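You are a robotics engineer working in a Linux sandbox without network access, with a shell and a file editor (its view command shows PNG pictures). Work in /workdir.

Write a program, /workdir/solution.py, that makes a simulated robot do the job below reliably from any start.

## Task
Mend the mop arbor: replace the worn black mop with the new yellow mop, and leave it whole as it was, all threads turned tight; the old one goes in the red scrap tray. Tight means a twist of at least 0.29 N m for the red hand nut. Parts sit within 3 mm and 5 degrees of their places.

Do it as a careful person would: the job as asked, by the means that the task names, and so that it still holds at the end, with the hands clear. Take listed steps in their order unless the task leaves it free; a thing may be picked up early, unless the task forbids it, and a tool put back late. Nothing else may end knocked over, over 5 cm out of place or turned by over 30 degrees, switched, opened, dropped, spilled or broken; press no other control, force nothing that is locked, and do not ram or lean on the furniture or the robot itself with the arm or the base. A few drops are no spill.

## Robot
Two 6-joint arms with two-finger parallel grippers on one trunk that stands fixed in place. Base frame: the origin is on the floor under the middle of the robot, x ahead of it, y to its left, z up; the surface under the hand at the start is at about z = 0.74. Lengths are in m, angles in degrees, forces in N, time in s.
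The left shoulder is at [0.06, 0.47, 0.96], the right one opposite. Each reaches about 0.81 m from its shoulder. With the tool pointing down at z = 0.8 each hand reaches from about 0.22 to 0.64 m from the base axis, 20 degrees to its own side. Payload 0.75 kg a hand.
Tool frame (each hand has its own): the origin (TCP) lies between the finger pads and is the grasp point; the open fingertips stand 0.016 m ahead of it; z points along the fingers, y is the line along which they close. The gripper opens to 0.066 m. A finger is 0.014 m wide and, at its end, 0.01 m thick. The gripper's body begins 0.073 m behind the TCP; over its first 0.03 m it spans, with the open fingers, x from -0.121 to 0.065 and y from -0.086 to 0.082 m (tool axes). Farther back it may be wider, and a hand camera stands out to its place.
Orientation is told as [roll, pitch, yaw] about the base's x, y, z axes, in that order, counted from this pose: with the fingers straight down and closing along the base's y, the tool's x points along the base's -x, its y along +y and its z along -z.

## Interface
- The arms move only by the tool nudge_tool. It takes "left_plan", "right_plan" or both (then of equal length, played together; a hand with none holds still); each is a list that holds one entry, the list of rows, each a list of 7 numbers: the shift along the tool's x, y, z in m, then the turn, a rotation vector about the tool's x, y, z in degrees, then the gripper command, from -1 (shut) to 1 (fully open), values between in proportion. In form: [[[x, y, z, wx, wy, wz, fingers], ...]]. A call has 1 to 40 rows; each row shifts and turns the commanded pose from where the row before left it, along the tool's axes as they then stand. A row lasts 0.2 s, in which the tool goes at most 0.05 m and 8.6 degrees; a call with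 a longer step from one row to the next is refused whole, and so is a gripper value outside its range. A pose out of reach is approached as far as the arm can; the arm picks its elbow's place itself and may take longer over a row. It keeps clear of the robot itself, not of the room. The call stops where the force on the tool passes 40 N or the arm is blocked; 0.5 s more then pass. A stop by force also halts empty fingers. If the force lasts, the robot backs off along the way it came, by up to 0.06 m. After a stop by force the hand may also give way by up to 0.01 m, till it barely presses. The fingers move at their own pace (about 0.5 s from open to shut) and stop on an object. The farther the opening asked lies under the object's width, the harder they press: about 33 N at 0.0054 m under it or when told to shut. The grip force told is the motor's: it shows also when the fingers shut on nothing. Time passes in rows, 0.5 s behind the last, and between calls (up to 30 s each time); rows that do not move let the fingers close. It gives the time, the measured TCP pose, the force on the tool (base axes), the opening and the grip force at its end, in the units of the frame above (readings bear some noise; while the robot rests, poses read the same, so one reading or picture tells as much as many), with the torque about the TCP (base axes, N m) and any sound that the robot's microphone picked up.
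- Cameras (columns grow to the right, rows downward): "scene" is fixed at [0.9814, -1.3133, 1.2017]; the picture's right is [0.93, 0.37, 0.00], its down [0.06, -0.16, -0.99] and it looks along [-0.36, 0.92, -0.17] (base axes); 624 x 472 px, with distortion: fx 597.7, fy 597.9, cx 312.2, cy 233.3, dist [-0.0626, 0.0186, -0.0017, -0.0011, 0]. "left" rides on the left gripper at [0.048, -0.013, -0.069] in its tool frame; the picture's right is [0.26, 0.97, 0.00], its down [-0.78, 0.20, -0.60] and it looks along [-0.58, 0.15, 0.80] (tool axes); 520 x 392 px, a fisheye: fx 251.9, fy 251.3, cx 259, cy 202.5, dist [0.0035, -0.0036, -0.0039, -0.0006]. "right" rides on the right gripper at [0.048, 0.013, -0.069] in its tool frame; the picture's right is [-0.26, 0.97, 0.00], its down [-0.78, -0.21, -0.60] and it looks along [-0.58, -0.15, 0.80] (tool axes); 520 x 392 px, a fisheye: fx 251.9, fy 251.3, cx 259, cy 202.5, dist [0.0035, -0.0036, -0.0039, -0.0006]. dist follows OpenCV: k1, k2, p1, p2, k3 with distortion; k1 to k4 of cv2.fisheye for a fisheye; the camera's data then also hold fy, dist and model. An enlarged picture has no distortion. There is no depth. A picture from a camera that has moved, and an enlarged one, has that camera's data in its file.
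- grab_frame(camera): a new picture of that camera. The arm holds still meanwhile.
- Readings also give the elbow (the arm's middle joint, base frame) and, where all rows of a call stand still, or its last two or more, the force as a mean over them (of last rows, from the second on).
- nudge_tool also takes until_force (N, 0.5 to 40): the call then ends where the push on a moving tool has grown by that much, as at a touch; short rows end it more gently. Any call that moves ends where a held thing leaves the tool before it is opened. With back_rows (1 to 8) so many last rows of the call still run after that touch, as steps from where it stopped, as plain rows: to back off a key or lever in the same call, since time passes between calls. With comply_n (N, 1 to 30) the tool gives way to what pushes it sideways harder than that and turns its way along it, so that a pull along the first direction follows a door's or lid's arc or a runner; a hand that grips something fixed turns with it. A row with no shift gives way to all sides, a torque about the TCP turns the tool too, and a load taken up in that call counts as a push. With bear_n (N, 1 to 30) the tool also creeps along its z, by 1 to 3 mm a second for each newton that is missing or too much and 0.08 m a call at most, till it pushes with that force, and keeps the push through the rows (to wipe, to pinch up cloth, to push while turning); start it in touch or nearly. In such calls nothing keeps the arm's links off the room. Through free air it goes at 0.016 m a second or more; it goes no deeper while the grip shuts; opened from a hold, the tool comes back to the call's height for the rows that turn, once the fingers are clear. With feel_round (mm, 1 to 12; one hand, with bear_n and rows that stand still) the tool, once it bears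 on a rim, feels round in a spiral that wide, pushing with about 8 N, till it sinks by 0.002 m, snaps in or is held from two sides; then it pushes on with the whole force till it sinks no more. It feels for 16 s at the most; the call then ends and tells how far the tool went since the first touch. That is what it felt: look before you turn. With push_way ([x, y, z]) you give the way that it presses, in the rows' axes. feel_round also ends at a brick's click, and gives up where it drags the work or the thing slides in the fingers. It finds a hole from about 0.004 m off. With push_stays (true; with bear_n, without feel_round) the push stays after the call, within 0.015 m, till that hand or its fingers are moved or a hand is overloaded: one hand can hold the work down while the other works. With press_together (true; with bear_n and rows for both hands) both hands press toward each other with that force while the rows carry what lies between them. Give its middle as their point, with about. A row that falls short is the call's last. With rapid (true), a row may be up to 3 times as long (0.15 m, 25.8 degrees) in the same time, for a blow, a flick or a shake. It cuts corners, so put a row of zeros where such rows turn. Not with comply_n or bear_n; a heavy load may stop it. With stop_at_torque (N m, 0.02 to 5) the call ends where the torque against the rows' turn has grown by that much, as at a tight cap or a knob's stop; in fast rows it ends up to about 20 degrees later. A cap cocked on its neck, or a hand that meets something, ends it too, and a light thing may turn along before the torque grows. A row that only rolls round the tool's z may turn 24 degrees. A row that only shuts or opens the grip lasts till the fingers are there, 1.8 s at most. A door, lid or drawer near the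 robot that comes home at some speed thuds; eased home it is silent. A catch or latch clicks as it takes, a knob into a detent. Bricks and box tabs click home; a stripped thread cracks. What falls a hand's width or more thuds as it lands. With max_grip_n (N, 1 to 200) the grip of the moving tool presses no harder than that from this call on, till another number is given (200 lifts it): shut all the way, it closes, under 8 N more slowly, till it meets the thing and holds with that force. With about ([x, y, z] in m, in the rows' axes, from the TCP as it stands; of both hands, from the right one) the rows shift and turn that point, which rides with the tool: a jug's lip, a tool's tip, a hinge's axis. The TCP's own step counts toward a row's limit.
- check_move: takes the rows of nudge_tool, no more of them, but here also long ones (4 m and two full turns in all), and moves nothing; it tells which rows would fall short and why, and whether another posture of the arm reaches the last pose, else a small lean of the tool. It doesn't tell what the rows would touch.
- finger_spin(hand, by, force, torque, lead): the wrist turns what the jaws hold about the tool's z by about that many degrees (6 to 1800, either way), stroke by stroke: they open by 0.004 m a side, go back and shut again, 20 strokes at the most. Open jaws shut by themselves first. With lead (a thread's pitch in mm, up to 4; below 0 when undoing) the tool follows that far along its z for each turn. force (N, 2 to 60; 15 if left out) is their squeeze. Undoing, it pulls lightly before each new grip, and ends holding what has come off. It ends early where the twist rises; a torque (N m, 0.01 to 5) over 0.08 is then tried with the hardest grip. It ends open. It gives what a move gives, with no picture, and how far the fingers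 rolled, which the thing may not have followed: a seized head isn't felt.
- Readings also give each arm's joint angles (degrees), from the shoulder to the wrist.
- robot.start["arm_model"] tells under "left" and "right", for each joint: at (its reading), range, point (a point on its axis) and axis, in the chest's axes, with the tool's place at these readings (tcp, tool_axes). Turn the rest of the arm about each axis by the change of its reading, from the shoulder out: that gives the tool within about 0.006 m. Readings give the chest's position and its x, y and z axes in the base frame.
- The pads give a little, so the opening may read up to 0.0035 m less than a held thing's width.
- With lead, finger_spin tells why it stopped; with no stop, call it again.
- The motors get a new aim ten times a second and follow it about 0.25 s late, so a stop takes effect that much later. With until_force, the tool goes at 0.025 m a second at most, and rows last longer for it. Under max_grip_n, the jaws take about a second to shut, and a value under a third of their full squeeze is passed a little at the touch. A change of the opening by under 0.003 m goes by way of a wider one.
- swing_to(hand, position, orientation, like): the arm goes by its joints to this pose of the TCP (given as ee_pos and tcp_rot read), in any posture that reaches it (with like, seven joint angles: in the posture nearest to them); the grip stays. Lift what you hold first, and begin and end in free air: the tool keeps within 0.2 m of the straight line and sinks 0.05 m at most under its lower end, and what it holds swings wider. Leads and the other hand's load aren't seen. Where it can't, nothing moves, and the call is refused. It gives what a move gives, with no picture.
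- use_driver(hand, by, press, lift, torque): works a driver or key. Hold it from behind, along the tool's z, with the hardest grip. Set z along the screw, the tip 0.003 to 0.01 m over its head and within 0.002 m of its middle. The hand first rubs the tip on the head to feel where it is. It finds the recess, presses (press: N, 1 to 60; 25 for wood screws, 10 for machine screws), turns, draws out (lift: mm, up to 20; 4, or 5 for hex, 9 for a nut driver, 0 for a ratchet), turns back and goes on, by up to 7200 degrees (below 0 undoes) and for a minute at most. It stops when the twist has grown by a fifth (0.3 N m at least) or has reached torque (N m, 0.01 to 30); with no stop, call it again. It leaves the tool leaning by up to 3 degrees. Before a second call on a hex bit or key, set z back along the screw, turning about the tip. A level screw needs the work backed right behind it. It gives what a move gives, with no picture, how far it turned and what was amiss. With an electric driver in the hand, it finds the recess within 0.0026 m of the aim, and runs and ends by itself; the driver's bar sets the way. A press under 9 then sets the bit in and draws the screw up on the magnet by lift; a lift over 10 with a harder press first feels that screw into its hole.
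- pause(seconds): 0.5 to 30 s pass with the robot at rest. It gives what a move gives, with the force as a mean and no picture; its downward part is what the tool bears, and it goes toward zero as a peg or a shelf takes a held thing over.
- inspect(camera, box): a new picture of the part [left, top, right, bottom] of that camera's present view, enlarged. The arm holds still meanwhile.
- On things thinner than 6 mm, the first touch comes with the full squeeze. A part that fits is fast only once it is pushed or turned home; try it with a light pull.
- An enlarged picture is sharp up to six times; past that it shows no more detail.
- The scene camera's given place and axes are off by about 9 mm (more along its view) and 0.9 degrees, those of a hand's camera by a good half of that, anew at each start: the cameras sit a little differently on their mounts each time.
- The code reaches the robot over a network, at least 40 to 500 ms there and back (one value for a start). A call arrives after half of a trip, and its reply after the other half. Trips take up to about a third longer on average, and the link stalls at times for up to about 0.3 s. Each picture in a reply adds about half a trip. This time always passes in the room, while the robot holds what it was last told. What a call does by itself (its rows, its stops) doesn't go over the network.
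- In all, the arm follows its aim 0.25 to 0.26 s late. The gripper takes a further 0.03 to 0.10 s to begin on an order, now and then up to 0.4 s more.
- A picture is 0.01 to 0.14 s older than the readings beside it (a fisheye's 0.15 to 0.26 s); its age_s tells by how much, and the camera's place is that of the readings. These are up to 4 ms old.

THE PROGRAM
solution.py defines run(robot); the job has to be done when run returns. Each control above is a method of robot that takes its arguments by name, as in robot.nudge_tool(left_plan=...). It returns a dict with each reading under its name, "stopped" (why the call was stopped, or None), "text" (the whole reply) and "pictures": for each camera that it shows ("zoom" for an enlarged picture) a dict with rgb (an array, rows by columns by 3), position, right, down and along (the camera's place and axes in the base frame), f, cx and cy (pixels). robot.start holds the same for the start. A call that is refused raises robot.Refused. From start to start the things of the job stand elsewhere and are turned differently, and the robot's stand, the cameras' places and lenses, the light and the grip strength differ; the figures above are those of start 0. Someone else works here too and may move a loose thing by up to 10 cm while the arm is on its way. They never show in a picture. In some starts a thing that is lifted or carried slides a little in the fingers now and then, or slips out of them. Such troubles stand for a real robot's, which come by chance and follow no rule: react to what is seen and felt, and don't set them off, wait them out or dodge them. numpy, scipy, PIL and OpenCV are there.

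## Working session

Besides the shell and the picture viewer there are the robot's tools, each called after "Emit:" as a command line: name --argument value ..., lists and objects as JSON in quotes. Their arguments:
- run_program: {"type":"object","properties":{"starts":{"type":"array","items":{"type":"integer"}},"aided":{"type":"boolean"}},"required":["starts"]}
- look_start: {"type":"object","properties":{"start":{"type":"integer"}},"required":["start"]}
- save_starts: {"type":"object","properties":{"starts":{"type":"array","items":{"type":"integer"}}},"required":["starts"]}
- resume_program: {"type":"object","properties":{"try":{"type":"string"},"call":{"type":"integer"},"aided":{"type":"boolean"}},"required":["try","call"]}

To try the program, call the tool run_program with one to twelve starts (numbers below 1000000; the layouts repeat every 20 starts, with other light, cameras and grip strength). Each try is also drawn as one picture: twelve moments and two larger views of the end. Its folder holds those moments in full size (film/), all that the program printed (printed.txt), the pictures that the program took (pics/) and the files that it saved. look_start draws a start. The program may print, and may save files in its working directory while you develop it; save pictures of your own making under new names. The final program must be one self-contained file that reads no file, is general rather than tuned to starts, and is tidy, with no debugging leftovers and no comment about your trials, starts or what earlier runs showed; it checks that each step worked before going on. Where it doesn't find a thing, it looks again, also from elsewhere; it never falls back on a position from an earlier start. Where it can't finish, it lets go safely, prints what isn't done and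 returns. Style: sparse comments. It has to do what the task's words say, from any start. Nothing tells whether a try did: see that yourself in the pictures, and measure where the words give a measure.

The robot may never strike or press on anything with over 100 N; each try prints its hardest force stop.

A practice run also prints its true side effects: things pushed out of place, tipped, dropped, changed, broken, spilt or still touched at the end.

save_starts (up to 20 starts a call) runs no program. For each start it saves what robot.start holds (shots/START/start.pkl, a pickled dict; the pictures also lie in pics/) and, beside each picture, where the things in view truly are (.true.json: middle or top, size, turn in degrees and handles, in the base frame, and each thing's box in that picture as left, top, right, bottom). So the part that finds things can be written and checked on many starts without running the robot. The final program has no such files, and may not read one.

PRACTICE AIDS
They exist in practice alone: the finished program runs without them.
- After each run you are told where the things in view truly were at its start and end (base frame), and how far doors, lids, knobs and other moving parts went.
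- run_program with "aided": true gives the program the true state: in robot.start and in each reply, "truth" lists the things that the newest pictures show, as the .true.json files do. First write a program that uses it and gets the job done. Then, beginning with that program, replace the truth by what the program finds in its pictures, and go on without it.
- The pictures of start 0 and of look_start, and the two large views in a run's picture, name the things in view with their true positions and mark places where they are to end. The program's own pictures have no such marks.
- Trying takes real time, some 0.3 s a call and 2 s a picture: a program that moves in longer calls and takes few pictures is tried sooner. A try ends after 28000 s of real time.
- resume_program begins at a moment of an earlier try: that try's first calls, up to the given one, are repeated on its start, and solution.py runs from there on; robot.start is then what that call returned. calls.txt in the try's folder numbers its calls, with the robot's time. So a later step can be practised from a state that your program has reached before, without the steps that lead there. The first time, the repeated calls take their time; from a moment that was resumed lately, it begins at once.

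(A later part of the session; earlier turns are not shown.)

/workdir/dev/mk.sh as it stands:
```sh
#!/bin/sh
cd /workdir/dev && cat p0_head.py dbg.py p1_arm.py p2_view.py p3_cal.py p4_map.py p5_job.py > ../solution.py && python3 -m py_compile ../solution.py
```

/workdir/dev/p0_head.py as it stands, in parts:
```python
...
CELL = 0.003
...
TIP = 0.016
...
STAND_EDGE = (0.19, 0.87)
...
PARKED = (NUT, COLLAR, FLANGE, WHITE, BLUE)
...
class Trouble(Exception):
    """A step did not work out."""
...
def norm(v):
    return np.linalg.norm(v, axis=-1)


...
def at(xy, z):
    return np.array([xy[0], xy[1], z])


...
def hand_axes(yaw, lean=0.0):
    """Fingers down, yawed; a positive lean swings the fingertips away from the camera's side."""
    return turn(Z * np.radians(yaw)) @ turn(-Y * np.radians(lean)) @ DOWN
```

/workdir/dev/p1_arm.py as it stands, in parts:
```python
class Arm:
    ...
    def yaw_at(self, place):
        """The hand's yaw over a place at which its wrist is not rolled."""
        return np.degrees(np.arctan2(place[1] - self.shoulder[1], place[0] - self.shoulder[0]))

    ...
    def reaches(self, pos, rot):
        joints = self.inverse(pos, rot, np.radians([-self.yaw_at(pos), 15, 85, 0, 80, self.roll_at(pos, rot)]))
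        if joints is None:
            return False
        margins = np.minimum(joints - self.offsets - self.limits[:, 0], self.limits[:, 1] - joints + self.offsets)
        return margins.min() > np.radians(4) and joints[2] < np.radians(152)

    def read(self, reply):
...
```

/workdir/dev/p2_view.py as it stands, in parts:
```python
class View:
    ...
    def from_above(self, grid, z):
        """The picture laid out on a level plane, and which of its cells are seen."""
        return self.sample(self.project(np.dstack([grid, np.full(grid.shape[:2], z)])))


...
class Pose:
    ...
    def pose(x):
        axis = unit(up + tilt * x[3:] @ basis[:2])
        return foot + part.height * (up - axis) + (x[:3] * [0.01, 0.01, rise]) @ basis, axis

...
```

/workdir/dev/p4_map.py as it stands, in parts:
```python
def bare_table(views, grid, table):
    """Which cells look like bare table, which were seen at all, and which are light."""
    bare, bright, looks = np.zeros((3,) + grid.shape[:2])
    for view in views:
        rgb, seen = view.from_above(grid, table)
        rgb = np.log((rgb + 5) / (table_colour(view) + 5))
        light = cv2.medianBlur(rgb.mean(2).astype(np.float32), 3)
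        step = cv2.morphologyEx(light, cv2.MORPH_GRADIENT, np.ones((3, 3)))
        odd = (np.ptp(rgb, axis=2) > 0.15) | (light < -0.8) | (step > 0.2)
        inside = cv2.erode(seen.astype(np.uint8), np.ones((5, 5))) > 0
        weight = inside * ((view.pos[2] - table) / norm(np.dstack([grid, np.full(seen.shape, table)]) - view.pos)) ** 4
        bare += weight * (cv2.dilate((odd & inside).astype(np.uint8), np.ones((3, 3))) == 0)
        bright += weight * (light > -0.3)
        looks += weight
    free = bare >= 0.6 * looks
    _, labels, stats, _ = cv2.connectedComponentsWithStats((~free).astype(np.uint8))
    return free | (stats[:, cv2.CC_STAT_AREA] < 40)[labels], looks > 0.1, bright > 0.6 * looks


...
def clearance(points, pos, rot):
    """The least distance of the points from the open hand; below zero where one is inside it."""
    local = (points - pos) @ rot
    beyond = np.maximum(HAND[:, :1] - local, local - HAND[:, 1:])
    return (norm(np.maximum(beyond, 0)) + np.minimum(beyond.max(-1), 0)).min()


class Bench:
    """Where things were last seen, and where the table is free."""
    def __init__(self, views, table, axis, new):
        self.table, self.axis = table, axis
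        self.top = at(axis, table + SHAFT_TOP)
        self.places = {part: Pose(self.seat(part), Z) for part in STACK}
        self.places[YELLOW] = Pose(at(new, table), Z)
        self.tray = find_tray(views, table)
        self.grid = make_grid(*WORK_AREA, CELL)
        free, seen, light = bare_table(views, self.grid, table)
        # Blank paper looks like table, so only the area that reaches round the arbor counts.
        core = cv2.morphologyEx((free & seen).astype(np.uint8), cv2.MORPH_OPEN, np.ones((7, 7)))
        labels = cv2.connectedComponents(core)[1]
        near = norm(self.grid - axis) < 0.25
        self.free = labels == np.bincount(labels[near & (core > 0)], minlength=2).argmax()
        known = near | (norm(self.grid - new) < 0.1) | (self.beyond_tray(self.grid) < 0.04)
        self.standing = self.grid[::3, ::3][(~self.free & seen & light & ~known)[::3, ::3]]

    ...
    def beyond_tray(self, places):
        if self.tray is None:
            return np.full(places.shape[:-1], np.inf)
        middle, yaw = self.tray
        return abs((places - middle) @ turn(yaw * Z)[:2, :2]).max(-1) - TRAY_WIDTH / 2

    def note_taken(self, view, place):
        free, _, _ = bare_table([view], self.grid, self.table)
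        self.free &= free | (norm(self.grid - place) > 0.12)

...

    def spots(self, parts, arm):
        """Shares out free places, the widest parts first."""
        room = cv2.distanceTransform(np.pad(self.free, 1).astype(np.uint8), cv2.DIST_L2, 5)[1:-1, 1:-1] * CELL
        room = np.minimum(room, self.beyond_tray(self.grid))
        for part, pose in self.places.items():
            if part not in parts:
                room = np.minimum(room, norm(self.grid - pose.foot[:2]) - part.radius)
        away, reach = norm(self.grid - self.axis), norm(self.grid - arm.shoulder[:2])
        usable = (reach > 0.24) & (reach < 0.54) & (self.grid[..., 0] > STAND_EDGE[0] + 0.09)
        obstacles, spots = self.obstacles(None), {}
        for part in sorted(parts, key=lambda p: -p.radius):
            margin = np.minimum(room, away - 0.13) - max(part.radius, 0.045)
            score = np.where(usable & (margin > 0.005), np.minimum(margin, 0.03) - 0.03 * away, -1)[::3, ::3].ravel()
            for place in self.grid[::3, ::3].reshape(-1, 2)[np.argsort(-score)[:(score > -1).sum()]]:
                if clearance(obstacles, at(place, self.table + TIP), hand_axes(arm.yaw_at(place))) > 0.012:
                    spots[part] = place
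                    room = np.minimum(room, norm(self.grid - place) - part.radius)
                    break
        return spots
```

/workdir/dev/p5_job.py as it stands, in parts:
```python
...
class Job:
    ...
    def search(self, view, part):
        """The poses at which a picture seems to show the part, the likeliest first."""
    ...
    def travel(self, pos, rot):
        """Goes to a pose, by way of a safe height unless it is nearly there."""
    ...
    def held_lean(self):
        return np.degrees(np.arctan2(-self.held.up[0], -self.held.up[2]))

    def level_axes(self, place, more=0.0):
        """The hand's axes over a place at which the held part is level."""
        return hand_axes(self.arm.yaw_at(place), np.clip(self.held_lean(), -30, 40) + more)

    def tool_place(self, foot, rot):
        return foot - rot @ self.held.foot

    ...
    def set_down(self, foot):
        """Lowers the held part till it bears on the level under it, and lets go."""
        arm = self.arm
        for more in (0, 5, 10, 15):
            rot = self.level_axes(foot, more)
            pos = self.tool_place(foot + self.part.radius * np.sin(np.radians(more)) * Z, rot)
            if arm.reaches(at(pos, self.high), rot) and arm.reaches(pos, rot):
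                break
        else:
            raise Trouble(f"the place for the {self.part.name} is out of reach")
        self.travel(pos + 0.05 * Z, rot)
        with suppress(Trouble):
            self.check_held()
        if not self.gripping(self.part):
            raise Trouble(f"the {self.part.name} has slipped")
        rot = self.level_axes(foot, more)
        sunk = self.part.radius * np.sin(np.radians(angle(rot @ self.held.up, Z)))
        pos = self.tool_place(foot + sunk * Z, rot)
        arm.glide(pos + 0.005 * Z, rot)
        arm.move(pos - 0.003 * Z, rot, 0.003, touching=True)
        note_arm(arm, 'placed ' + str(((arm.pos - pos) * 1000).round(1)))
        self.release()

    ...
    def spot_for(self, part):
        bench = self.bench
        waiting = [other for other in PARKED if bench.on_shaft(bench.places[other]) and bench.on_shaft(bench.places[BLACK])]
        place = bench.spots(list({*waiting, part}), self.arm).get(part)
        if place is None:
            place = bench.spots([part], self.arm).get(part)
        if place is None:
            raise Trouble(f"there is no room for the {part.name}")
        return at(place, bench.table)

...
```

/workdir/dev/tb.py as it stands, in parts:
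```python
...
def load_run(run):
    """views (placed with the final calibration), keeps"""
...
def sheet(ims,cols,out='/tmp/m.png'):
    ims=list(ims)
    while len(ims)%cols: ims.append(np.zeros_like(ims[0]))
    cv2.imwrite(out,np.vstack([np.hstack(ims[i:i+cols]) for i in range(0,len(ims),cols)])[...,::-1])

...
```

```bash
    print("The yellow mop is on, the nut is tight and the black mop is in the scrap tray.")
E
python3 - <<'E'
s=open('/workdir/dev/p0_head.py').read()
s=s.replace("from dataclasses import dataclass\n","from contextlib import suppress\nfrom dataclasses import dataclass\nfrom itertools import chain\n")
s=s.replace("SEAT = dict","PARKED = (NUT, COLLAR, FLANGE, WHITE, BLUE)\nBLACK_LEAN = 28\nSEAT = dict")
open('/workdir/dev/p0_head.py','w').write(s)
E
cat > dbg.py <<'E'
import pickle
np.set_printoptions(precision=4, suppress=True, linewidth=200)
LOG=open('out.txt','w',buffering=1)
VLOG=open('views.pkl','wb')
LAST={}
def note(*a):
    print(*[round(float(x),4) if isinstance(x,(float,np.floating)) else (x.round(4 if abs(x).max()<2 else 1) if isinstance(x,np.ndarray) else x) for x in a],file=LOG)
def note_arm(a,t):
    note(t,'t',a.reply['time'],'pos',a.pos,'z',np.degrees(a.rot[:2,2]).round(1),'F',a.force.round(1),'gap',a.gap,'q6',round(a.wrist),[l for l in a.reply['text'].split('\n') if not l.startswith(('left_','right_','chest','time','left joints','stopped'))] or '')
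def note_view(v,reply,tag=''):
    d={k:x for k,x in vars(v).items() if k not in('smooth','clear','edges')}
    LAST['truth']=d['truth']=[t for t in reply.get('truth',[]) if 'centre' in t]; d['tag']=tag; d['time']=reply.get('time'); LAST['n']=LAST.get('n',-1)+1
    LAST.setdefault('T',{}); [LAST['T'].setdefault(t['name'],np.array(t['centre'])) for t in d['truth']]
    pickle.dump(d,VLOG); VLOG.flush()
def note_keep(**d):
    pickle.dump(dict(keep=d,n=LAST.get('n')),VLOG); VLOG.flush()
def note_frame(b):
    T=LAST['T']
    if 'red hand nut' in T and 'new yellow mop' in T:
        a,y=T['red hand nut'][:2],T['new yellow mop'][:2]; d0=y-a; d1=b.places[YELLOW].foot[:2]-b.axis
        R=turn(Z*(np.arctan2(d1[1],d1[0])-np.arctan2(d0[1],d0[0])))
        LAST['M']=lambda p: R@(np.array(p)-at(a,0.74))+at(b.axis,b.table)
def note_pose(part,p,g):
    t=[t for t in LAST.get('truth',[]) if all(w in t['name'] for w in part.name.split())]; e=''
    if t and 'M' in LAST: e='err %s true tilt %s'%(((p.foot+part.height/2*p.up-LAST['M'](t[0]['centre']))*1000).round(1),t[0]['tilt'])
    note('  see',LAST['n'],part.name,p.foot,'tilt %.1f share %.2f tint %.2f'%(p.tilt,p.share,p.tint),'moved',((p.foot-g.foot)*1000).round(1),e)
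    note_keep(what='see',part=part.name,guess=(g.foot,g.up),pose=(p.foot,p.up,p.share,p.tint))
def note_job(j): LAST['job']=j
def note_break(a,k):
    if k==0 and BREAK:
        for i in range(14): a.roll(-2); note('break',round(a.wrist,1),round(a.twist,2))
BREAK=True
SLOG=open('sends.pkl','wb')
def note_send(a,rows,options,reply):
    if a.side=='left':
        pickle.dump(dict(rows=np.array(rows),options=options,q=a.joints.copy(),pos=a.read_pos,rot=a.read_rot,F=a.force,M=reply['left_moment'],stopped=reply['stopped'],t=reply['time'],gap=a.gap,fingers=a.fingers,text=reply['text']),SLOG); SLOG.flush()
        if reply['stopped']: note_arm(a,'STOP '+reply['stopped'][:90])


E
./mk.sh; OMP_NUM_THREADS=1 python3 - <<'E'
from tb import *
import time
for run in ('014_start3','014_start7','014_start0','013_start8'):
    arm,V,K=load_run(run); V=V[:11]; t=time.time()
    o=calibrate(arm,V); print(np.degrees(o[0]-K['offsets']),o[3]-K['axis'],time.time()-t); t=time.time()
    b=Bench(V,o[2],o[3],o[4]); print(len(b.standing),b.free.sum(),{p.name:x for p,x in b.spots(list(PARKED),arm).items()},time.time()-t)
E
```

```text
calibrated 17 18 0.21561023691447093 [ 0.      0.152   0.1451 -0.0315  1.6588 -0.1804] [ 9.4718  0.0812 -5.6218] [-0.1126 -0.3267 -0.0108] [0.3396 0.1764 0.8815] [0.3097 0.4015 0.7395]
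[ 0.      0.0004 -0.0234 -0.0019  0.0225 -0.0001] [ 0. -0.] 7.652829647064209
tray (np.float32(0.76762825), array([0.576, 0.134]), np.float64(0.7853981633974483))
1413 20900 {'white mop': array([0.489, 0.336]), 'blue mop': array([0.3 , 0.57])} 1.7176895141601562
calibrated 16 17 0.17209750148168576 [ 0.     -0.0255 -0.0201  0.9405  1.2869  0.4957] [ 3.1381 -3.7678  3.3298] [ 0.1334 -0.2922 -0.0133] [0.3405 0.1245 0.8821] [0.2917 0.2789 0.7401]
[-0.      0.021  -0.0066  0.0025 -0.0134 -0.0072] [ 0.     -0.0001] 4.986483812332153
tray (np.float32(0.7164781), array([0.58, 0.08]), np.float64(0.7853981633974483))
1155 23170 {'white mop': array([0.309, 0.462]), 'blue mop': array([0.48, 0.3 ]), 'clamp flange': array([0.336, 0.606]), 'hand nut': array([0.426, 0.651]), 'collar': array([0.507, 0.669])} 1.4321470260620117
calibrated 16 19 0.25078036048470387 [-0.      0.3411 -0.0092  0.8843 -0.8666  1.459 ] [ 3.1241  1.6878 -1.7766] [-0.5192  0.7689 -0.0998] [0.3476 0.1235 0.879 ] [0.3044 0.443  0.737 ]
[-0.      0.053  -0.0135  0.007  -0.0323 -0.0215] [ 0.0001 -0.0002] 7.6557605266571045
tray (np.float32(0.7427678), array([0.584, 0.082]), np.float64(0.7853981633974483))
1285 21809 {'white mop': array([0.453, 0.327]), 'blue mop': array([0.327, 0.624])} 1.6016945838928223
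calibrated 17 16 0.1774789015791506 [ 0.      0.6328  0.0345 -4.9162  0.2528 -0.5385] [ 7.0743  1.7354 -3.4599] [-0.1073 -0.1666 -0.0082] [0.3541 0.1375 0.8804] [0.305  0.3566 0.7384]
[-0.     -0.0211  0.008  -0.0165  0.0179  0.0118] [0.     0.0001] 6.808170795440674
tray (np.float32(0.7360462), array([0.59 , 0.104]), np.float64(0.7853981633974483))
1277 20483 {'white mop': array([0.291, 0.543]), 'blue mop': array([0.471, 0.327]), 'clamp flange': array([0.354, 0.66 ])} 1.2908916473388672
```

```bash
cd /workdir/dev; cat > t12.py <<'E'
from tb import *
note=lambda *a:None
import tb; tb.note=note
ims=[]
for run in sys.argv[1:]:
    arm,V,K=load_run(run); V=V[:11]
    b=Bench(V,K['table'],K['axis'],K['new']); g=b.grid
    acc=0;w=0
    for v in V:
        rgb,seen=v.from_above(g,K['table']); k=seen*((v.pos[2]-0.74)/norm(np.dstack([g,np.full(seen.shape,0.74)])-v.pos))**4
        acc=acc+rgb*k[...,None]; w=w+k
    im=(acc/np.maximum(w,1e-6)[...,None]).astype(np.uint8); im[~b.free]=im[~b.free]//2+[60,0,60]
    S=1.5; im=cv2.resize(im[::-1,::-1],None,fx=S,fy=S)
    P=lambda p:(int((g[0,-1,1]-p[1])/CELL*S),int((g[-1,0,0]-p[0])/CELL*S))
    for p in b.standing: cv2.circle(im,P(p),1,(0,0,255),-1)
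    for r in (0.24,0.54): cv2.circle(im,P(arm.shoulder),int(r/CELL*S),(0,160,0),1)
    for p,x in b.spots(list(PARKED),arm).items(): cv2.circle(im,P(x),int(p.radius/CELL*S),(255,0,0),2)
    ims.append(im)
sheet(ims,3)
E
sed -i 's/^WORK_AREA = .*/WORK_AREA = ((0.12, -0.15), (0.75, 0.87))/' p0_head.py; OMP_NUM_THREADS=1 python3 t12.py 013_start8 014_start3 014_start5 014_start0 014_start4 014_start7
```

```text
(no output)
```

View /tmp/m.png

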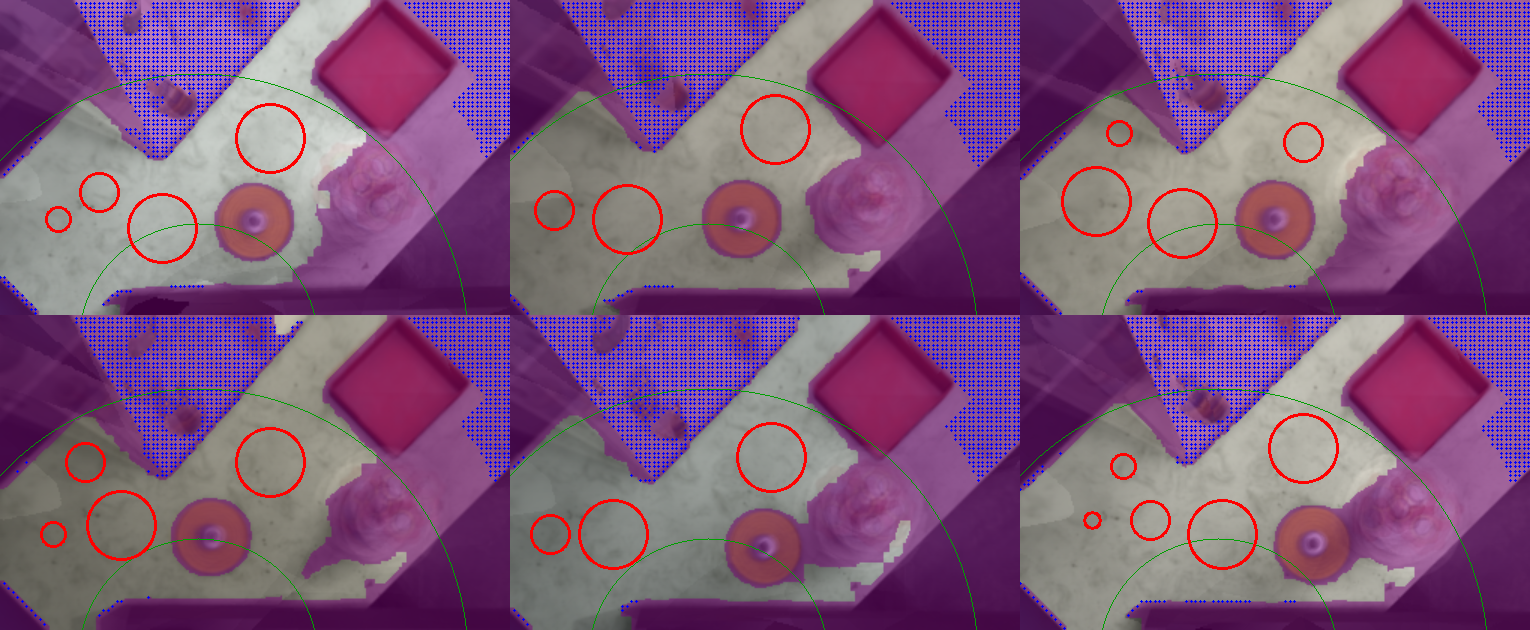

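```bash
cd /workdir/dev; python3 - <<'E'
s=open('p4_map.py').read()
s=s.replace("self.free = labels == np.bincount(labels[near & (core > 0)], minlength=2).argmax()","self.free = np.isin(labels, np.flatnonzero(np.bincount(labels[near & (core > 0)]) > 300))")
s=s.replace("so only the area that reaches round the arbor counts","so only areas that come near the arbor count")
a=s.index("    def spots(self")
s=s[:a]+'''    def spots(self, parts, arm):
        """Shares out free places, the widest parts first, with as much room between them as there is."""
        free = cv2.distanceTransform(np.pad(self.free, 1).astype(np.uint8), cv2.DIST_L2, 5)[1:-1, 1:-1] * CELL
        places, free = self.grid[::3, ::3].reshape(-1, 2), free[::3, ::3].ravel()
        away, reach = norm(places - self.axis), norm(places - arm.shoulder[:2])
        free = np.min([free, away - 0.13, self.beyond_tray(places)] + [
            norm(places - pose.foot[:2]) - part.radius for part, pose in self.places.items() if part not in parts], 0)
        free[(reach < 0.24) | (reach > 0.54) | (places[:, 0] < STAND_EDGE[0] + 0.09)] = 0
        obstacles = self.obstacles(None)

        @lru_cache(None)
        def open_to_hand(index):
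            place = places[index]
            near = obstacles[norm(obstacles[:, :2] - place) < 0.2]
            return any(clearance(near, at(place, self.table + TIP), hand_axes(arm.yaw_at(place) + roll)) > 0.014 for roll in ROLLS)

        for margin in (0.025, 0.018, 0.012, 0.006):
            room, spots = free, {}
            for part in sorted(parts, key=lambda p: -p.radius):
                fitting = np.flatnonzero(room > max(part.radius, 0.045) + margin)
                index = next(filter(open_to_hand, fitting[np.argsort(away[fitting])]), None)
                if index is not None:
                    spots[part] = places[index]
                    room = np.minimum(room, norm(places - places[index]) - part.radius)
            if len(spots) == len(parts):
                break
        return spots


'''
s=s.replace("beyond.max(-1), 0)).min()","beyond.max(-1), 0)).min(initial=1.0)")
open('p4_map.py','w').write(s)
s=open('p0_head.py').read()
s=s.replace("from itertools","from functools import lru_cache\nfrom itertools").replace("BLACK_LEAN = 28","BLACK_LEAN = 28\nROLLS = (0, 30, -30, 60, -60, 90, -90, 120, -120)")
open('p0_head.py','w').write(s)
s=open('p5_job.py').read()
s=s.replace('''    def level_axes(self, place, more=0.0):
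        """The hand's axes over a place at which the held part is level."""
        return hand_axes(self.arm.yaw_at(place), np.clip(self.held_lean(), -30, 40) + more)
''','''    def level_axes(self, place, roll=0.0, more=0.0):
        """The hand's axes over a place at which the held part is level, or leans by so much more."""
        return hand_axes(self.arm.yaw_at(place) + roll, np.clip(self.held_lean(), -30, 40) + more)
''')
a=s.index("        for more in (0, 5, 10, 15):"); b=s.index("        self.travel(pos + 0.05 * Z, rot)\n        with suppress")
s=s[:a]+'''        obstacles, options = self.bench.obstacles(self.part), []
        for more, roll in product((0, 5, 10, 15), ROLLS):
            rot = self.level_axes(foot, roll, more)
            pos = self.tool_place(foot, rot)
            if arm.reaches(at(pos, self.high), rot) and arm.reaches(pos, rot):
                cramped = max(0, 0.016 - clearance(obstacles, pos, rot))
                options.append((abs(roll) / 100 + more + 400 * cramped, roll, more))
        if not options:
            raise Trouble(f"the place for the {self.part.name} is out of reach")
        _, roll, more = min(options)
        note('  set down', min(options))
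        rot = self.level_axes(foot, roll, more)
        pos = self.tool_place(foot, rot)
'''+s[b:]
s=s.replace("        rot = self.level_axes(foot, more)\n","        rot = self.level_axes(foot, roll, more)\n")
s=s.replace("bench.spots(list({*waiting, part}), self.arm)","bench.spots(waiting + [part] * (part not in waiting), self.arm)")
open('p5_job.py','w').write(s)
E
sed -i 's/^from itertools import chain/from itertools import chain, product/' p0_head.py
time OMP_NUM_THREADS=1 python3 t12.py 013_start8 014_start3 014_start5 014_start0 014_start4 014_start7 014_start1 014_start2 014_start6; ./mk.sh
```

```text
real	0m39.206s
user	0m35.799s
sys	0m3.702s
```

View /tmp/m.png

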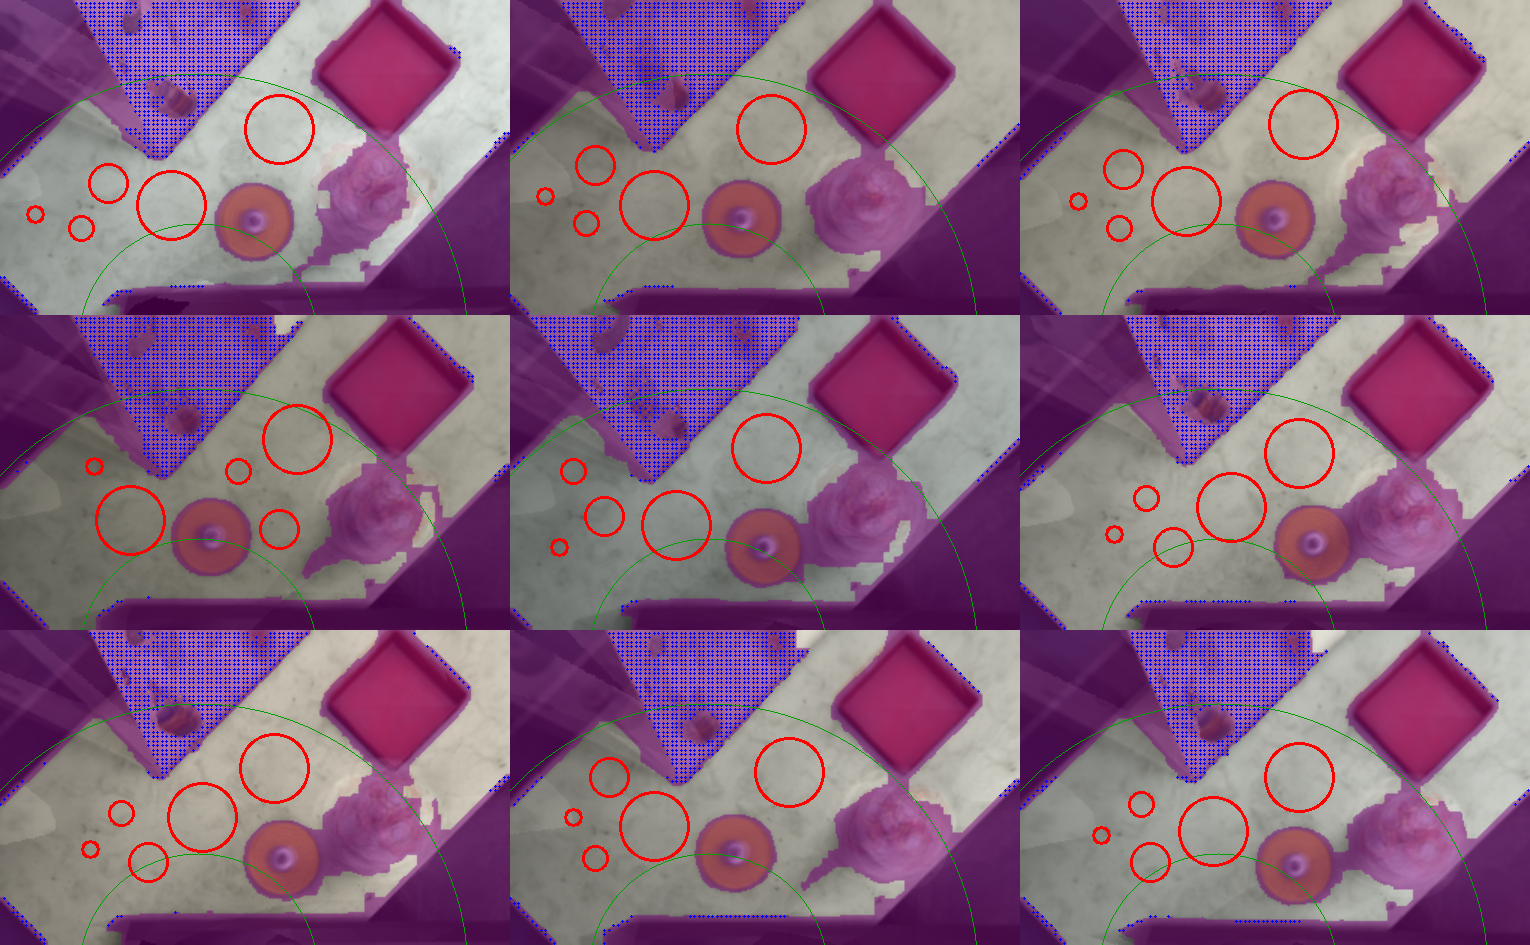

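```bash
cd /workdir/dev; python3 - <<'E'
s=open('p4_map.py').read()
s=s.replace('"""Which cells look like bare table, which were seen at all, and which are light."""','"""Which cells look like bare table, and which were seen at all."""')
s=s.replace("bare, bright, looks = np.zeros((3,) + grid.shape[:2])","bare, looks = np.zeros((2,) + grid.shape[:2])").replace("        bright += weight * (light > -0.3)\n","").replace(", looks > 0.1, bright > 0.6 * looks",", looks > 0.1")
s=s.replace("free, seen, light = bare","free, seen = bare").replace("free, _, _ = bare","free, _ = bare").replace("(~self.free & seen & light & ~known)","(~self.free & seen & ~known)")
open('p4_map.py','w').write(s)
E
./mk.sh
```

```text
(no output)
```

Emit:
run_program --starts '[3,7]' --aided true

```text
start 3: the program crashed; ended at 5 s after 4 calls; force stops 0; side effects: none; picture: runs/018_start3/film.png
truly, at the start (base frame, m): brown arbor mop middle [0.347, 0.176, 0.781], turned -45.0 degrees; new yellow mop middle [0.316, 0.401, 0.751], turned 146.0 degrees; blue arbor mop middle [0.347, 0.176, 0.825], turned -45.0 degrees; white arbor mop middle [0.347, 0.176, 0.847], turned -45.0 degrees; steel clamp flange middle [0.347, 0.176, 0.864], turned -45.0 degrees; brass collar middle [0.347, 0.176, 0.876], turned -45.0 degrees; red hand nut middle [0.347, 0.176, 0.891], turned -45.0 degrees; worn black mop middle [0.347, 0.176, 0.803], turned -45.0 degrees; red scrap tray top [0.587, 0.134, 0.744], turned -45.0 degrees; leaflet middle [0.667, 0.497, 0.873], turned -45.0 degrees
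truly, at the end (base frame, m): brown arbor mop middle [0.347, 0.176, 0.781], turned -45.0 degrees; new yellow mop middle [0.316, 0.401, 0.751], turned 146.0 degrees; blue arbor mop middle [0.347, 0.176, 0.825], turned -45.0 degrees; white arbor mop middle [0.347, 0.176, 0.847], turned -45.0 degrees; steel clamp flange middle [0.347, 0.176, 0.864], turned -45.0 degrees; brass collar middle [0.347, 0.176, 0.876], turned -45.0 degrees; red hand nut middle [0.347, 0.176, 0.891], turned -45.0 degrees; worn black mop middle [0.347, 0.176, 0.803], turned -45.0 degrees; red scrap tray top [0.587, 0.134, 0.744], turned -45.0 degrees; leaflet middle [0.667, 0.497, 0.873], turned -45.0 degrees; red scrap tray middle [0.587, 0.134, 0.755], turned -45.0 degrees
Traceback (most recent call last):
  File "solution.py", line 1333, in run
    step()
    ~~~~^^
  File "solution.py", line 1315, in <lambda>
    yield "look the bench over", lambda: self.retry(self.survey, 3)
                                         ~~~~~~~~~~^^^^^^^^^^^^^^^^
  File "solution.py", line 1228, in retry
    if action(attempt) is not False:
       ~~~~~~^^^^^^^^^
  File "solution.py", line 853, in survey
    for view in self.lookouts():
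                ~~~~~~~~~~~~~^^
  File "solution.py", line 839, in lookouts
    yield self.look_from(place, 1.05, 0, -15)
          ~~~~~~~~~~~~~~^^^^^^^^^^^^^^^^^^^^^
  File "solution.py", line 834, in look_from
    return self.look()
           ~~~~~~~~~^^
  File "solution.py", line 817, in look
    self.arm.read(reply)
    ~~~~~~~~~~~~~^^^^^^^
  File "solution.py", line 208, in read
    self.read_pos = np.array(reply[side + "_ee_pos"])
                             ~~~~~^^^^^^^^^^^^^^^^^^
KeyError: 'left_ee_pos'

start 7: the program crashed; ended at 6 s after 4 calls; force stops 0; side effects: none; picture: runs/018_start7/film.png
truly, at the start (base frame, m): brown arbor mop middle [0.347, 0.126, 0.781], turned -45.0 degrees; new yellow mop middle [0.297, 0.28, 0.751], turned -112.0 degrees; blue arbor mop middle [0.347, 0.126, 0.825], turned -45.0 degrees; white arbor mop middle [0.347, 0.126, 0.847], turned -45.0 degrees; steel clamp flange middle [0.347, 0.126, 0.864], turned -45.0 degrees; brass collar middle [0.347, 0.126, 0.876], turned -45.0 degrees; red hand nut middle [0.347, 0.126, 0.891], turned -45.0 degrees; worn black mop middle [0.347, 0.126, 0.803], turned -45.0 degrees; red scrap tray top [0.587, 0.084, 0.744], turned -45.0 degrees; red scrap tray middle [0.587, 0.084, 0.755], turned -45.0 degrees
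truly, at the end (base frame, m): brown arbor mop middle [0.347, 0.126, 0.781], turned -45.0 degrees; new yellow mop middle [0.297, 0.28, 0.751], turned -112.0 degrees; blue arbor mop middle [0.347, 0.126, 0.825], turned -45.0 degrees; white arbor mop middle [0.347, 0.126, 0.847], turned -45.0 degrees; steel clamp flange middle [0.347, 0.126, 0.864], turned -45.0 degrees; brass collar middle [0.347, 0.126, 0.876], turned -45.0 degrees; red hand nut middle [0.347, 0.126, 0.891], turned -45.0 degrees; worn black mop middle [0.347, 0.126, 0.803], turned -45.0 degrees; red scrap tray top [0.587, 0.084, 0.744], turned -45.0 degrees; leaflet middle [0.667, 0.447, 0.873], turned -45.0 degrees; red scrap tray middle [0.587, 0.084, 0.755], turned -45.0 degrees
Traceback (most recent call last):
  File "solution.py", line 1333, in run
    step()
    ~~~~^^
  File "solution.py", line 1315, in <lambda>
    yield "look the bench over", lambda: self.retry(self.survey, 3)
                                         ~~~~~~~~~~^^^^^^^^^^^^^^^^
  File "solution.py", line 1228, in retry
    if action(attempt) is not False:
       ~~~~~~^^^^^^^^^
  File "solution.py", line 853, in survey
    for view in self.lookouts():
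                ~~~~~~~~~~~~~^^
  File "solution.py", line 839, in lookouts
    yield self.look_from(place, 1.05, 0, -15)
          ~~~~~~~~~~~~~~^^^^^^^^^^^^^^^^^^^^^
  File "solution.py", line 834, in look_from
    return self.look()
           ~~~~~~~~~^^
  File "solution.py", line 817, in look
    self.arm.read(reply)
    ~~~~~~~~~~~~~^^^^^^^
  File "solution.py", line 208, in read
    self.read_pos = np.array(reply[side + "_ee_pos"])
                             ~~~~~^^^^^^^^^^^^^^^^^^
KeyError: 'left_ee_pos'
```

```bash
cd /workdir/dev; sed -i '/^        self.arm.read(reply)$/d' p5_job.py; ./mk.sh; wc -l p?_*.py
```

```text
  109 p0_head.py
  163 p1_arm.py
  292 p2_view.py
   66 p3_cal.py
  126 p4_map.py
  543 p5_job.py
 1299 total
```

Emit:
run_program --starts '[3,7]' --aided true

```text
start 3: the program ran to its end; ended at 207 s after 161 calls; force stops 0; side effects: none; picture: runs/019_start3/film.png
truly, at the start (base frame, m): brown arbor mop middle [0.347, 0.176, 0.781], turned -45.0 degrees; new yellow mop middle [0.316, 0.401, 0.751], turned 146.0 degrees; blue arbor mop middle [0.347, 0.176, 0.825], turned -45.0 degrees; white arbor mop middle [0.347, 0.176, 0.847], turned -45.0 degrees; steel clamp flange middle [0.347, 0.176, 0.864], turned -45.0 degrees; brass collar middle [0.347, 0.176, 0.876], turned -45.0 degrees; red hand nut middle [0.347, 0.176, 0.891], turned -45.0 degrees; worn black mop middle [0.347, 0.176, 0.803], turned -45.0 degrees; red scrap tray top [0.587, 0.134, 0.744], turned -45.0 degrees; leaflet middle [0.667, 0.497, 0.873], turned -45.0 degrees
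truly, at the end (base frame, m): brown arbor mop middle [0.347, 0.176, 0.781], turned -45.0 degrees; new yellow mop middle [0.316, 0.401, 0.751], turned 146.0 degrees; blue arbor mop middle [0.347, 0.176, 0.825], turned -45.0 degrees; white arbor mop middle [0.347, 0.176, 0.847], turned -45.0 degrees; steel clamp flange middle [0.347, 0.176, 0.864], turned -45.0 degrees; brass collar middle [0.347, 0.176, 0.876], turned -45.0 degrees; red hand nut middle [0.347, 0.176, 0.891], turned -45.0 degrees; worn black mop middle [0.347, 0.176, 0.803], turned -45.0 degrees; red scrap tray top [0.587, 0.134, 0.744], turned -45.0 degrees; red scrap tray middle [0.587, 0.134, 0.755], turned -45.0 degrees
Stopped: the hand cannot get at the hand nut. Not done: take off the hand nut; take off the collar; take off the clamp flange; take off the white mop; take off the blue mop; put the black mop in the scrap tray; put on the yellow mop; put on the blue mop; put on the white mop; put on the clamp flange; put on the collar; put on the hand nut; tighten the nut.

start 7: the program ran to its end; ended at 1622 s after 1043 calls; force stops 1, the hardest at 40 N; side effects: none; picture: runs/019_start7/film.png
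truly, at the start (base frame, m): brown arbor mop middle [0.347, 0.126, 0.781], turned -45.0 degrees; new yellow mop middle [0.297, 0.28, 0.751], turned -112.0 degrees; blue arbor mop middle [0.347, 0.126, 0.825], turned -45.0 degrees; white arbor mop middle [0.347, 0.126, 0.847], turned -45.0 degrees; steel clamp flange middle [0.347, 0.126, 0.864], turned -45.0 degrees; brass collar middle [0.347, 0.126, 0.876], turned -45.0 degrees; red hand nut middle [0.347, 0.126, 0.891], turned -45.0 degrees; worn black mop middle [0.347, 0.126, 0.803], turned -45.0 degrees; red scrap tray top [0.587, 0.084, 0.744], turned -45.0 degrees; red scrap tray middle [0.587, 0.084, 0.755], turned -45.0 degrees
truly, at the end (base frame, m): brown arbor mop middle [0.347, 0.127, 0.781], turned -45.0 degrees; new yellow mop middle [0.347, 0.127, 0.803], turned -156.0 degrees; blue arbor mop middle [0.347, 0.126, 0.825], turned -41.0 degrees; white arbor mop middle [0.347, 0.126, 0.847], turned -63.0 degrees; steel clamp flange middle [0.346, 0.127, 0.864], turned -59.0 degrees; red hand nut middle [0.347, 0.126, 0.891], turned -146.0 degrees; worn black mop middle [0.588, 0.085, 0.755], turned -27.0 degrees; red scrap tray top [0.587, 0.084, 0.744], turned -45.0 degrees; red scrap tray middle [0.587, 0.084, 0.755], turned -45.0 degrees
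Stopped: the hand cannot get at the hand nut. Not done: tighten the nut.
```

```bash
cd /workdir; cat > dev/brief.py <<'E'
import sys,re
for l in open(sys.argv[1]):
    l=l.rstrip()
    if len(sys.argv)>2 and re.search(sys.argv[2],l): continue
    l=re.sub(r'  +',' ',l); l=re.sub(r'(?<![0-9])0\.','.',l).replace('[ ','[').replace(' ]',']')
    l=re.sub(r' pos \[\S+ \S+ (\S+)\]',r' Z\1',l).replace('share ','s').replace('tint ','c').replace('true tilt','tt')
    print(l[:150])
E
python3 dev/brief.py runs/019_start3/out.txt | head -70
```

```text
calibrated 16 21 .2572 [-. .0396 .011 -.0912 1.8828 -.0696] [9.6 .3 -5.3] [-.0657 -.3571 -.0149] [.3397 .1767 .8826] [.3094 .4019 .7406]
tray (np.float32(.7665003), array([.576, .136]), np.float64(.7853981633974483))
== hand nut 0 40.9
spot hand nut [.291 .696 .7406]
 see 12 hand nut [.3415 .1752 .8771] tilt .8 s.76 c1.00 moved [1.8 -1.5 -5.5] err [1.7 -1.5 -5.5] tt 0
 see 13 hand nut [.3413 .1757 .8808] tilt .7 s.40 c.98 moved [-.3 .5 3.7] err [1.5 -.9 -1.8] tt 0
TROUBLE the hand nut is not where it was 66.0 [.3412 .1756 .8958]
== hand nut 1 69.2
 see 14 hand nut [.3418 .1747 .8779] tilt 4.0 s.00 c1.00 moved [.2 -.4 .8] err [1.5 -1.6 -4.8] tt 0
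 see 14 hand nut [.3438 .1751 .8738] tilt 25.3 s.00 c.99 moved [2.2 -.1 -3.3] err [3.4 -5.4 -9.7] tt 0
 see 15 hand nut [.3135 .4069 .73] tilt 13.0 s.47 c.00 moved [3.5 2.9 -10.6] err [-27.9 231.4 -152.9] tt 0
 see 15 hand nut [.7367 .4608 .746] tilt 33.4 s1.00 c.00 moved [-11.3 -23.2 5.3] err [400.4 287.7 -138.2] tt 0
 see 15 hand nut [.7357 .391 .7275] tilt 8.8 s.00 c.79 moved [19.7 5. -13.2] err [395.7 215.6 -155.3] tt 0
 see 15 hand nut [.315 .1929 .7457] tilt 21.4 s.40 c.38 moved [-5. 2.9 5.1] err [-21.6 15.4 -137.5] tt 0
 see 15 hand nut [.3468 .1711 .8766] tilt 27.7 s.67 c1.00 moved [.8 -.9 27.9] err [3.9 -2.8 -7.1] tt 0
 see 15 hand nut [.3409 .1759 .8743] tilt .8 s.58 c1.00 moved [1.1 -.8 -8.4] err [1.3 -.8 -8.4] tt 0
 see 15 hand nut [.3409 .1755 .8743] tilt 1.8 s.60 c1.00 moved [1.1 -1.2 -28.4] err [1.3 -.9 -8.4] tt 0
TROUBLE the hand cannot get at the hand nut 74.3 [.3428 .1754 .9997]
== hand nut 2 78.5
 see 16 hand nut [.3419 .1749 .8784] tilt 2.0 s.00 c.99 moved [.4 -.2 1.2] err [1.9 -1.7 -4.3] tt 0
 see 16 hand nut [.3398 .1726 .8789] tilt 30.0 s.00 c.98 moved [-1.8 -2.5 1.7] err [3.4 -1.1 -5.] tt 0
 see 17 hand nut [.7306 .3891 .7314] tilt 7.0 s.00 c.78 moved [14.6 3.1 -9.2] err [390.7 213.5 -151.3] tt 0
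 see 17 hand nut [.3031 .4109 .7274] tilt 17.7 s.45 c.00 moved [-6.9 6.9 -13.3] err [-33.9 234.5 -155.7] tt 0
 see 17 hand nut [.7323 .4617 .7463] tilt 32.6 s1.00 c.00 moved [-15.7 -22.3 5.6] err [396.1 288.3 -137.8] tt 0
 see 17 hand nut [.3155 .1913 .7468] tilt 25.5 s.41 c.37 moved [-6.5 -2.7 6.2] err [-20.7 16.2 -136.7] tt 0
 see 17 hand nut [.3409 .1726 .8659] tilt 36.3 s.00 c1.00 moved [-5.1 -1.4 17.2] err [5. -.4 -18.5] tt 0
 see 17 hand nut [.3407 .1756 .8742] tilt 1.6 s.57 c1.00 moved [.9 -1. -8.4] err [1.1 -.9 -8.5] tt 0
 see 17 hand nut [.3412 .1743 .8739] tilt 5.9 s.59 c1.00 moved [1.4 -2.4 -28.7] err [1.3 -1.5 -8.8] tt 0
 see 18 hand nut [.3421 .1737 .8774] tilt 4.3 s.00 c1.00 moved [.9 -.6 3.5] err [2.2 -2.3 -5.3] tt 0
 see 18 hand nut [.3488 .1696 .8642] tilt 21.6 s.00 c.96 moved [7.6 -4.7 -9.7] err [11.4 -9.5 -19.1] tt 0
 see 19 hand nut [.3423 .1748 .8775] tilt .6 s.00 c.99 moved [1.7 -.9 3.3] err [2.7 -1.9 -5.1] tt 0
 see 19 hand nut [.3463 .1729 .8689] tilt 27.0 s.00 c.99 moved [5.7 -2.7 -5.3] err [6.2 -7.8 -14.7] tt 0
 see 20 hand nut [.3161 .4033 .7378] tilt 21.0 s.43 c.00 moved [8.1 -2.7 -2.9] err [-26.7 227.5 -145.5] tt 0
 see 20 hand nut [.7432 .4784 .7365] tilt 31.7 s1.00 c.00 moved [-.8 -17.6 -4.2] err [406.7 305.2 -147.5] tt 0
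 see 20 hand nut [.3737 .1582 .7538] tilt 4.6 s.28 c.29 moved [-.3 -1.8 13.1] err [33.3 -18.7 -128.9] tt 0
 see 20 hand nut [.3356 .2462 .7373] tilt 32.7 s.44 c.39 moved [-4.4 -7.8 -3.3] err [-1.2 73.5 -146.8] tt 0
 see 20 hand nut [.3436 .1848 .8764] tilt 27.4 s.80 c1.00 moved [1.6 .8 27.8] err [1.8 4.5 -7.2] tt 0
 see 20 hand nut [.343 .1848 .8764] tilt 26.4 s.80 c1.00 moved [3.2 8.2 -6.3] err [1.5 4.5 -7.2] tt 0
 see 20 hand nut [.3431 .1849 .8769] tilt 27.1 s.83 c1.00 moved [3.4 8.2 -25.7] err [1.6 4.5 -6.7] tt 0
TROUBLE the hand cannot get at the hand nut 98.1 [.3419 .175 1.]
== hand nut 3 103.1
 see 21 hand nut [.3407 .1756 .88] tilt 1.2 s.00 c1.00 moved [-.8 .4 2.9] err [1. -.9 -2.6] tt 0
 see 21 hand nut [.3401 .1755 .8809] tilt 3.1 s.00 c1.00 moved [-1.5 .4 3.7] err [.5 -.7 -1.8] tt 0
 see 22 hand nut [.3141 .4082 .7297] tilt 13.4 s.49 c.00 moved [4.1 4.2 -10.9] err [-27.6 232.2 -153.1] tt 0
 see 22 hand nut [.7249 .3898 .7333] tilt 1.7 s.00 c.70 moved [8.9 3.8 -7.4] err [385.4 213.1 -149.4] tt 0
 see 22 hand nut [.7354 .4616 .7455] tilt 32.5 s1.00 c.00 moved [-12.6 -22.4 4.9] err [399.2 288.2 -138.5] tt 0
 see 22 hand nut [.315 .1889 .7477] tilt 27.3 s.31 c.36 moved [-7. -5.1 7.1] err [-21.5 14.9 -135.9] tt 0
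 see 22 hand nut [.3456 .1728 .8433] tilt 31.1 s.00 c.99 moved [-.4 -1.2 -5.3] err [8.8 -.3 -40.6] tt 0
 see 22 hand nut [.3471 .1731 .8776] tilt 25.2 s.79 c1.00 moved [7.4 -3.6 -5.] err [3.9 -2. -5.9] tt 0
 see 22 hand nut [.3419 .1756 .8746] tilt 3.9 s.69 c1.00 moved [2.2 -1.1 -28.] err [1.6 -.9 -8.1] tt 0
TROUBLE the hand cannot get at the hand nut 112.3 [.3402 .1737 .9998]
== hand nut 4 116.6
 see 23 hand nut [.3406 .1758 .8806] tilt 1.9 s.00 c.99 moved [-.9 .7 3.5] err [.7 -.6 -2.] tt 0
 see 23 hand nut [.3442 .1749 .8723] tilt 25.2 s.00 c.98 moved [2.6 -.3 -4.8] err [3.8 -5.6 -11.2] tt 0
 see 24 hand nut [.74 .4612 .7448] tilt 34.1 s1.00 c.00 moved [-8. -22.8 4.1] err [403.3 288.5 -139.4] tt 0
 see 24 hand nut [.3049 .409 .7268] tilt 14.4 s.45 c.00 moved [-5.1 5. -13.9] err [-32.9 233.5 -156.2] tt 0
 see 24 hand nut [.7271 .3876 .735] tilt 9.8 s.00 c.67 moved [11.1 1.6 -5.6] err [387. 212.4 -147.8] tt 0
 see 24 hand nut [.1826 -.1408 .7482] tilt 36.4 s.42 c.00 moved [4.6 -2.8 7.6] err [-161.2 -314.1 -136.2] tt 0
 see 24 hand nut [.3449 .1741 .8495] tilt 31.0 s.00 c.99 moved [-1.1 .1 .9] err [9.5 -.9 -34.4] tt 0
 see 24 hand nut [.3389 .1758 .8771] tilt 6.6 s.56 c1.00 moved [-.9 -.9 -5.6] err [.1 -.6 -5.6] tt 0
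 see 24 hand nut [.3385 .1758 .8775] tilt 7.6 s.56 c1.00 moved [-1.2 -.9 -25.1] err [-.1 -.6 -5.2] tt 0
 see 25 hand nut [.3405 .1747 .8782] tilt 4.5 s.00 c1.00 moved [1.7 -1. 1.2] err [1.5 -1.7 -4.4] tt 0
 see 25 hand nut [.3429 .1764 .8758] tilt 28.1 s.00 c1.00 moved [4. .7 -1.3] err [2.8 -4.5 -7.9] tt 0
 see 26 hand nut [.3408 .1749 .8779] tilt 5.4 s.00 c1.00 moved [2.3 -.9 .3] err [1.9 -1.8 -4.8] tt 0
 see 26 hand nut [.3467 .1733 .8682] tilt 27.7 s.00 c1.00 moved [8.2 -2.5 -9.4] err [6.5 -7.6 -15.5] tt 0
 see 27 hand nut [.3198 .4076 .7351] tilt 34.3 s.46 c.00 moved [11.8 1.6 -5.5] err [-24.9 231.8 -149.1] tt 0
 see 27 hand nut [.3783 .1545 .752] tilt 28.4 s.25 c.29 moved [6.3 -5.5 11.4] err [35.4 -19.3 -131.7] tt 0
 see 27 hand nut [.7333 .4763 .7417] tilt 31.9 s1.00 c.00 moved [-8.7 -19.7 1.1] err [396.9 303. -142.3] tt 0
 see 27 hand nut [.3056 .1918 .7437] tilt 27.7 s.22 c.27 moved [5.6 3.8 3.1] err [-37.7 13. -140.] tt 0
 see 27 hand nut [.3436 .1849 .8759] tilt 27.2 s.79 c1.00 moved [1.6 .9 27.3] err [1.8 4.6 -7.7] tt 0
```

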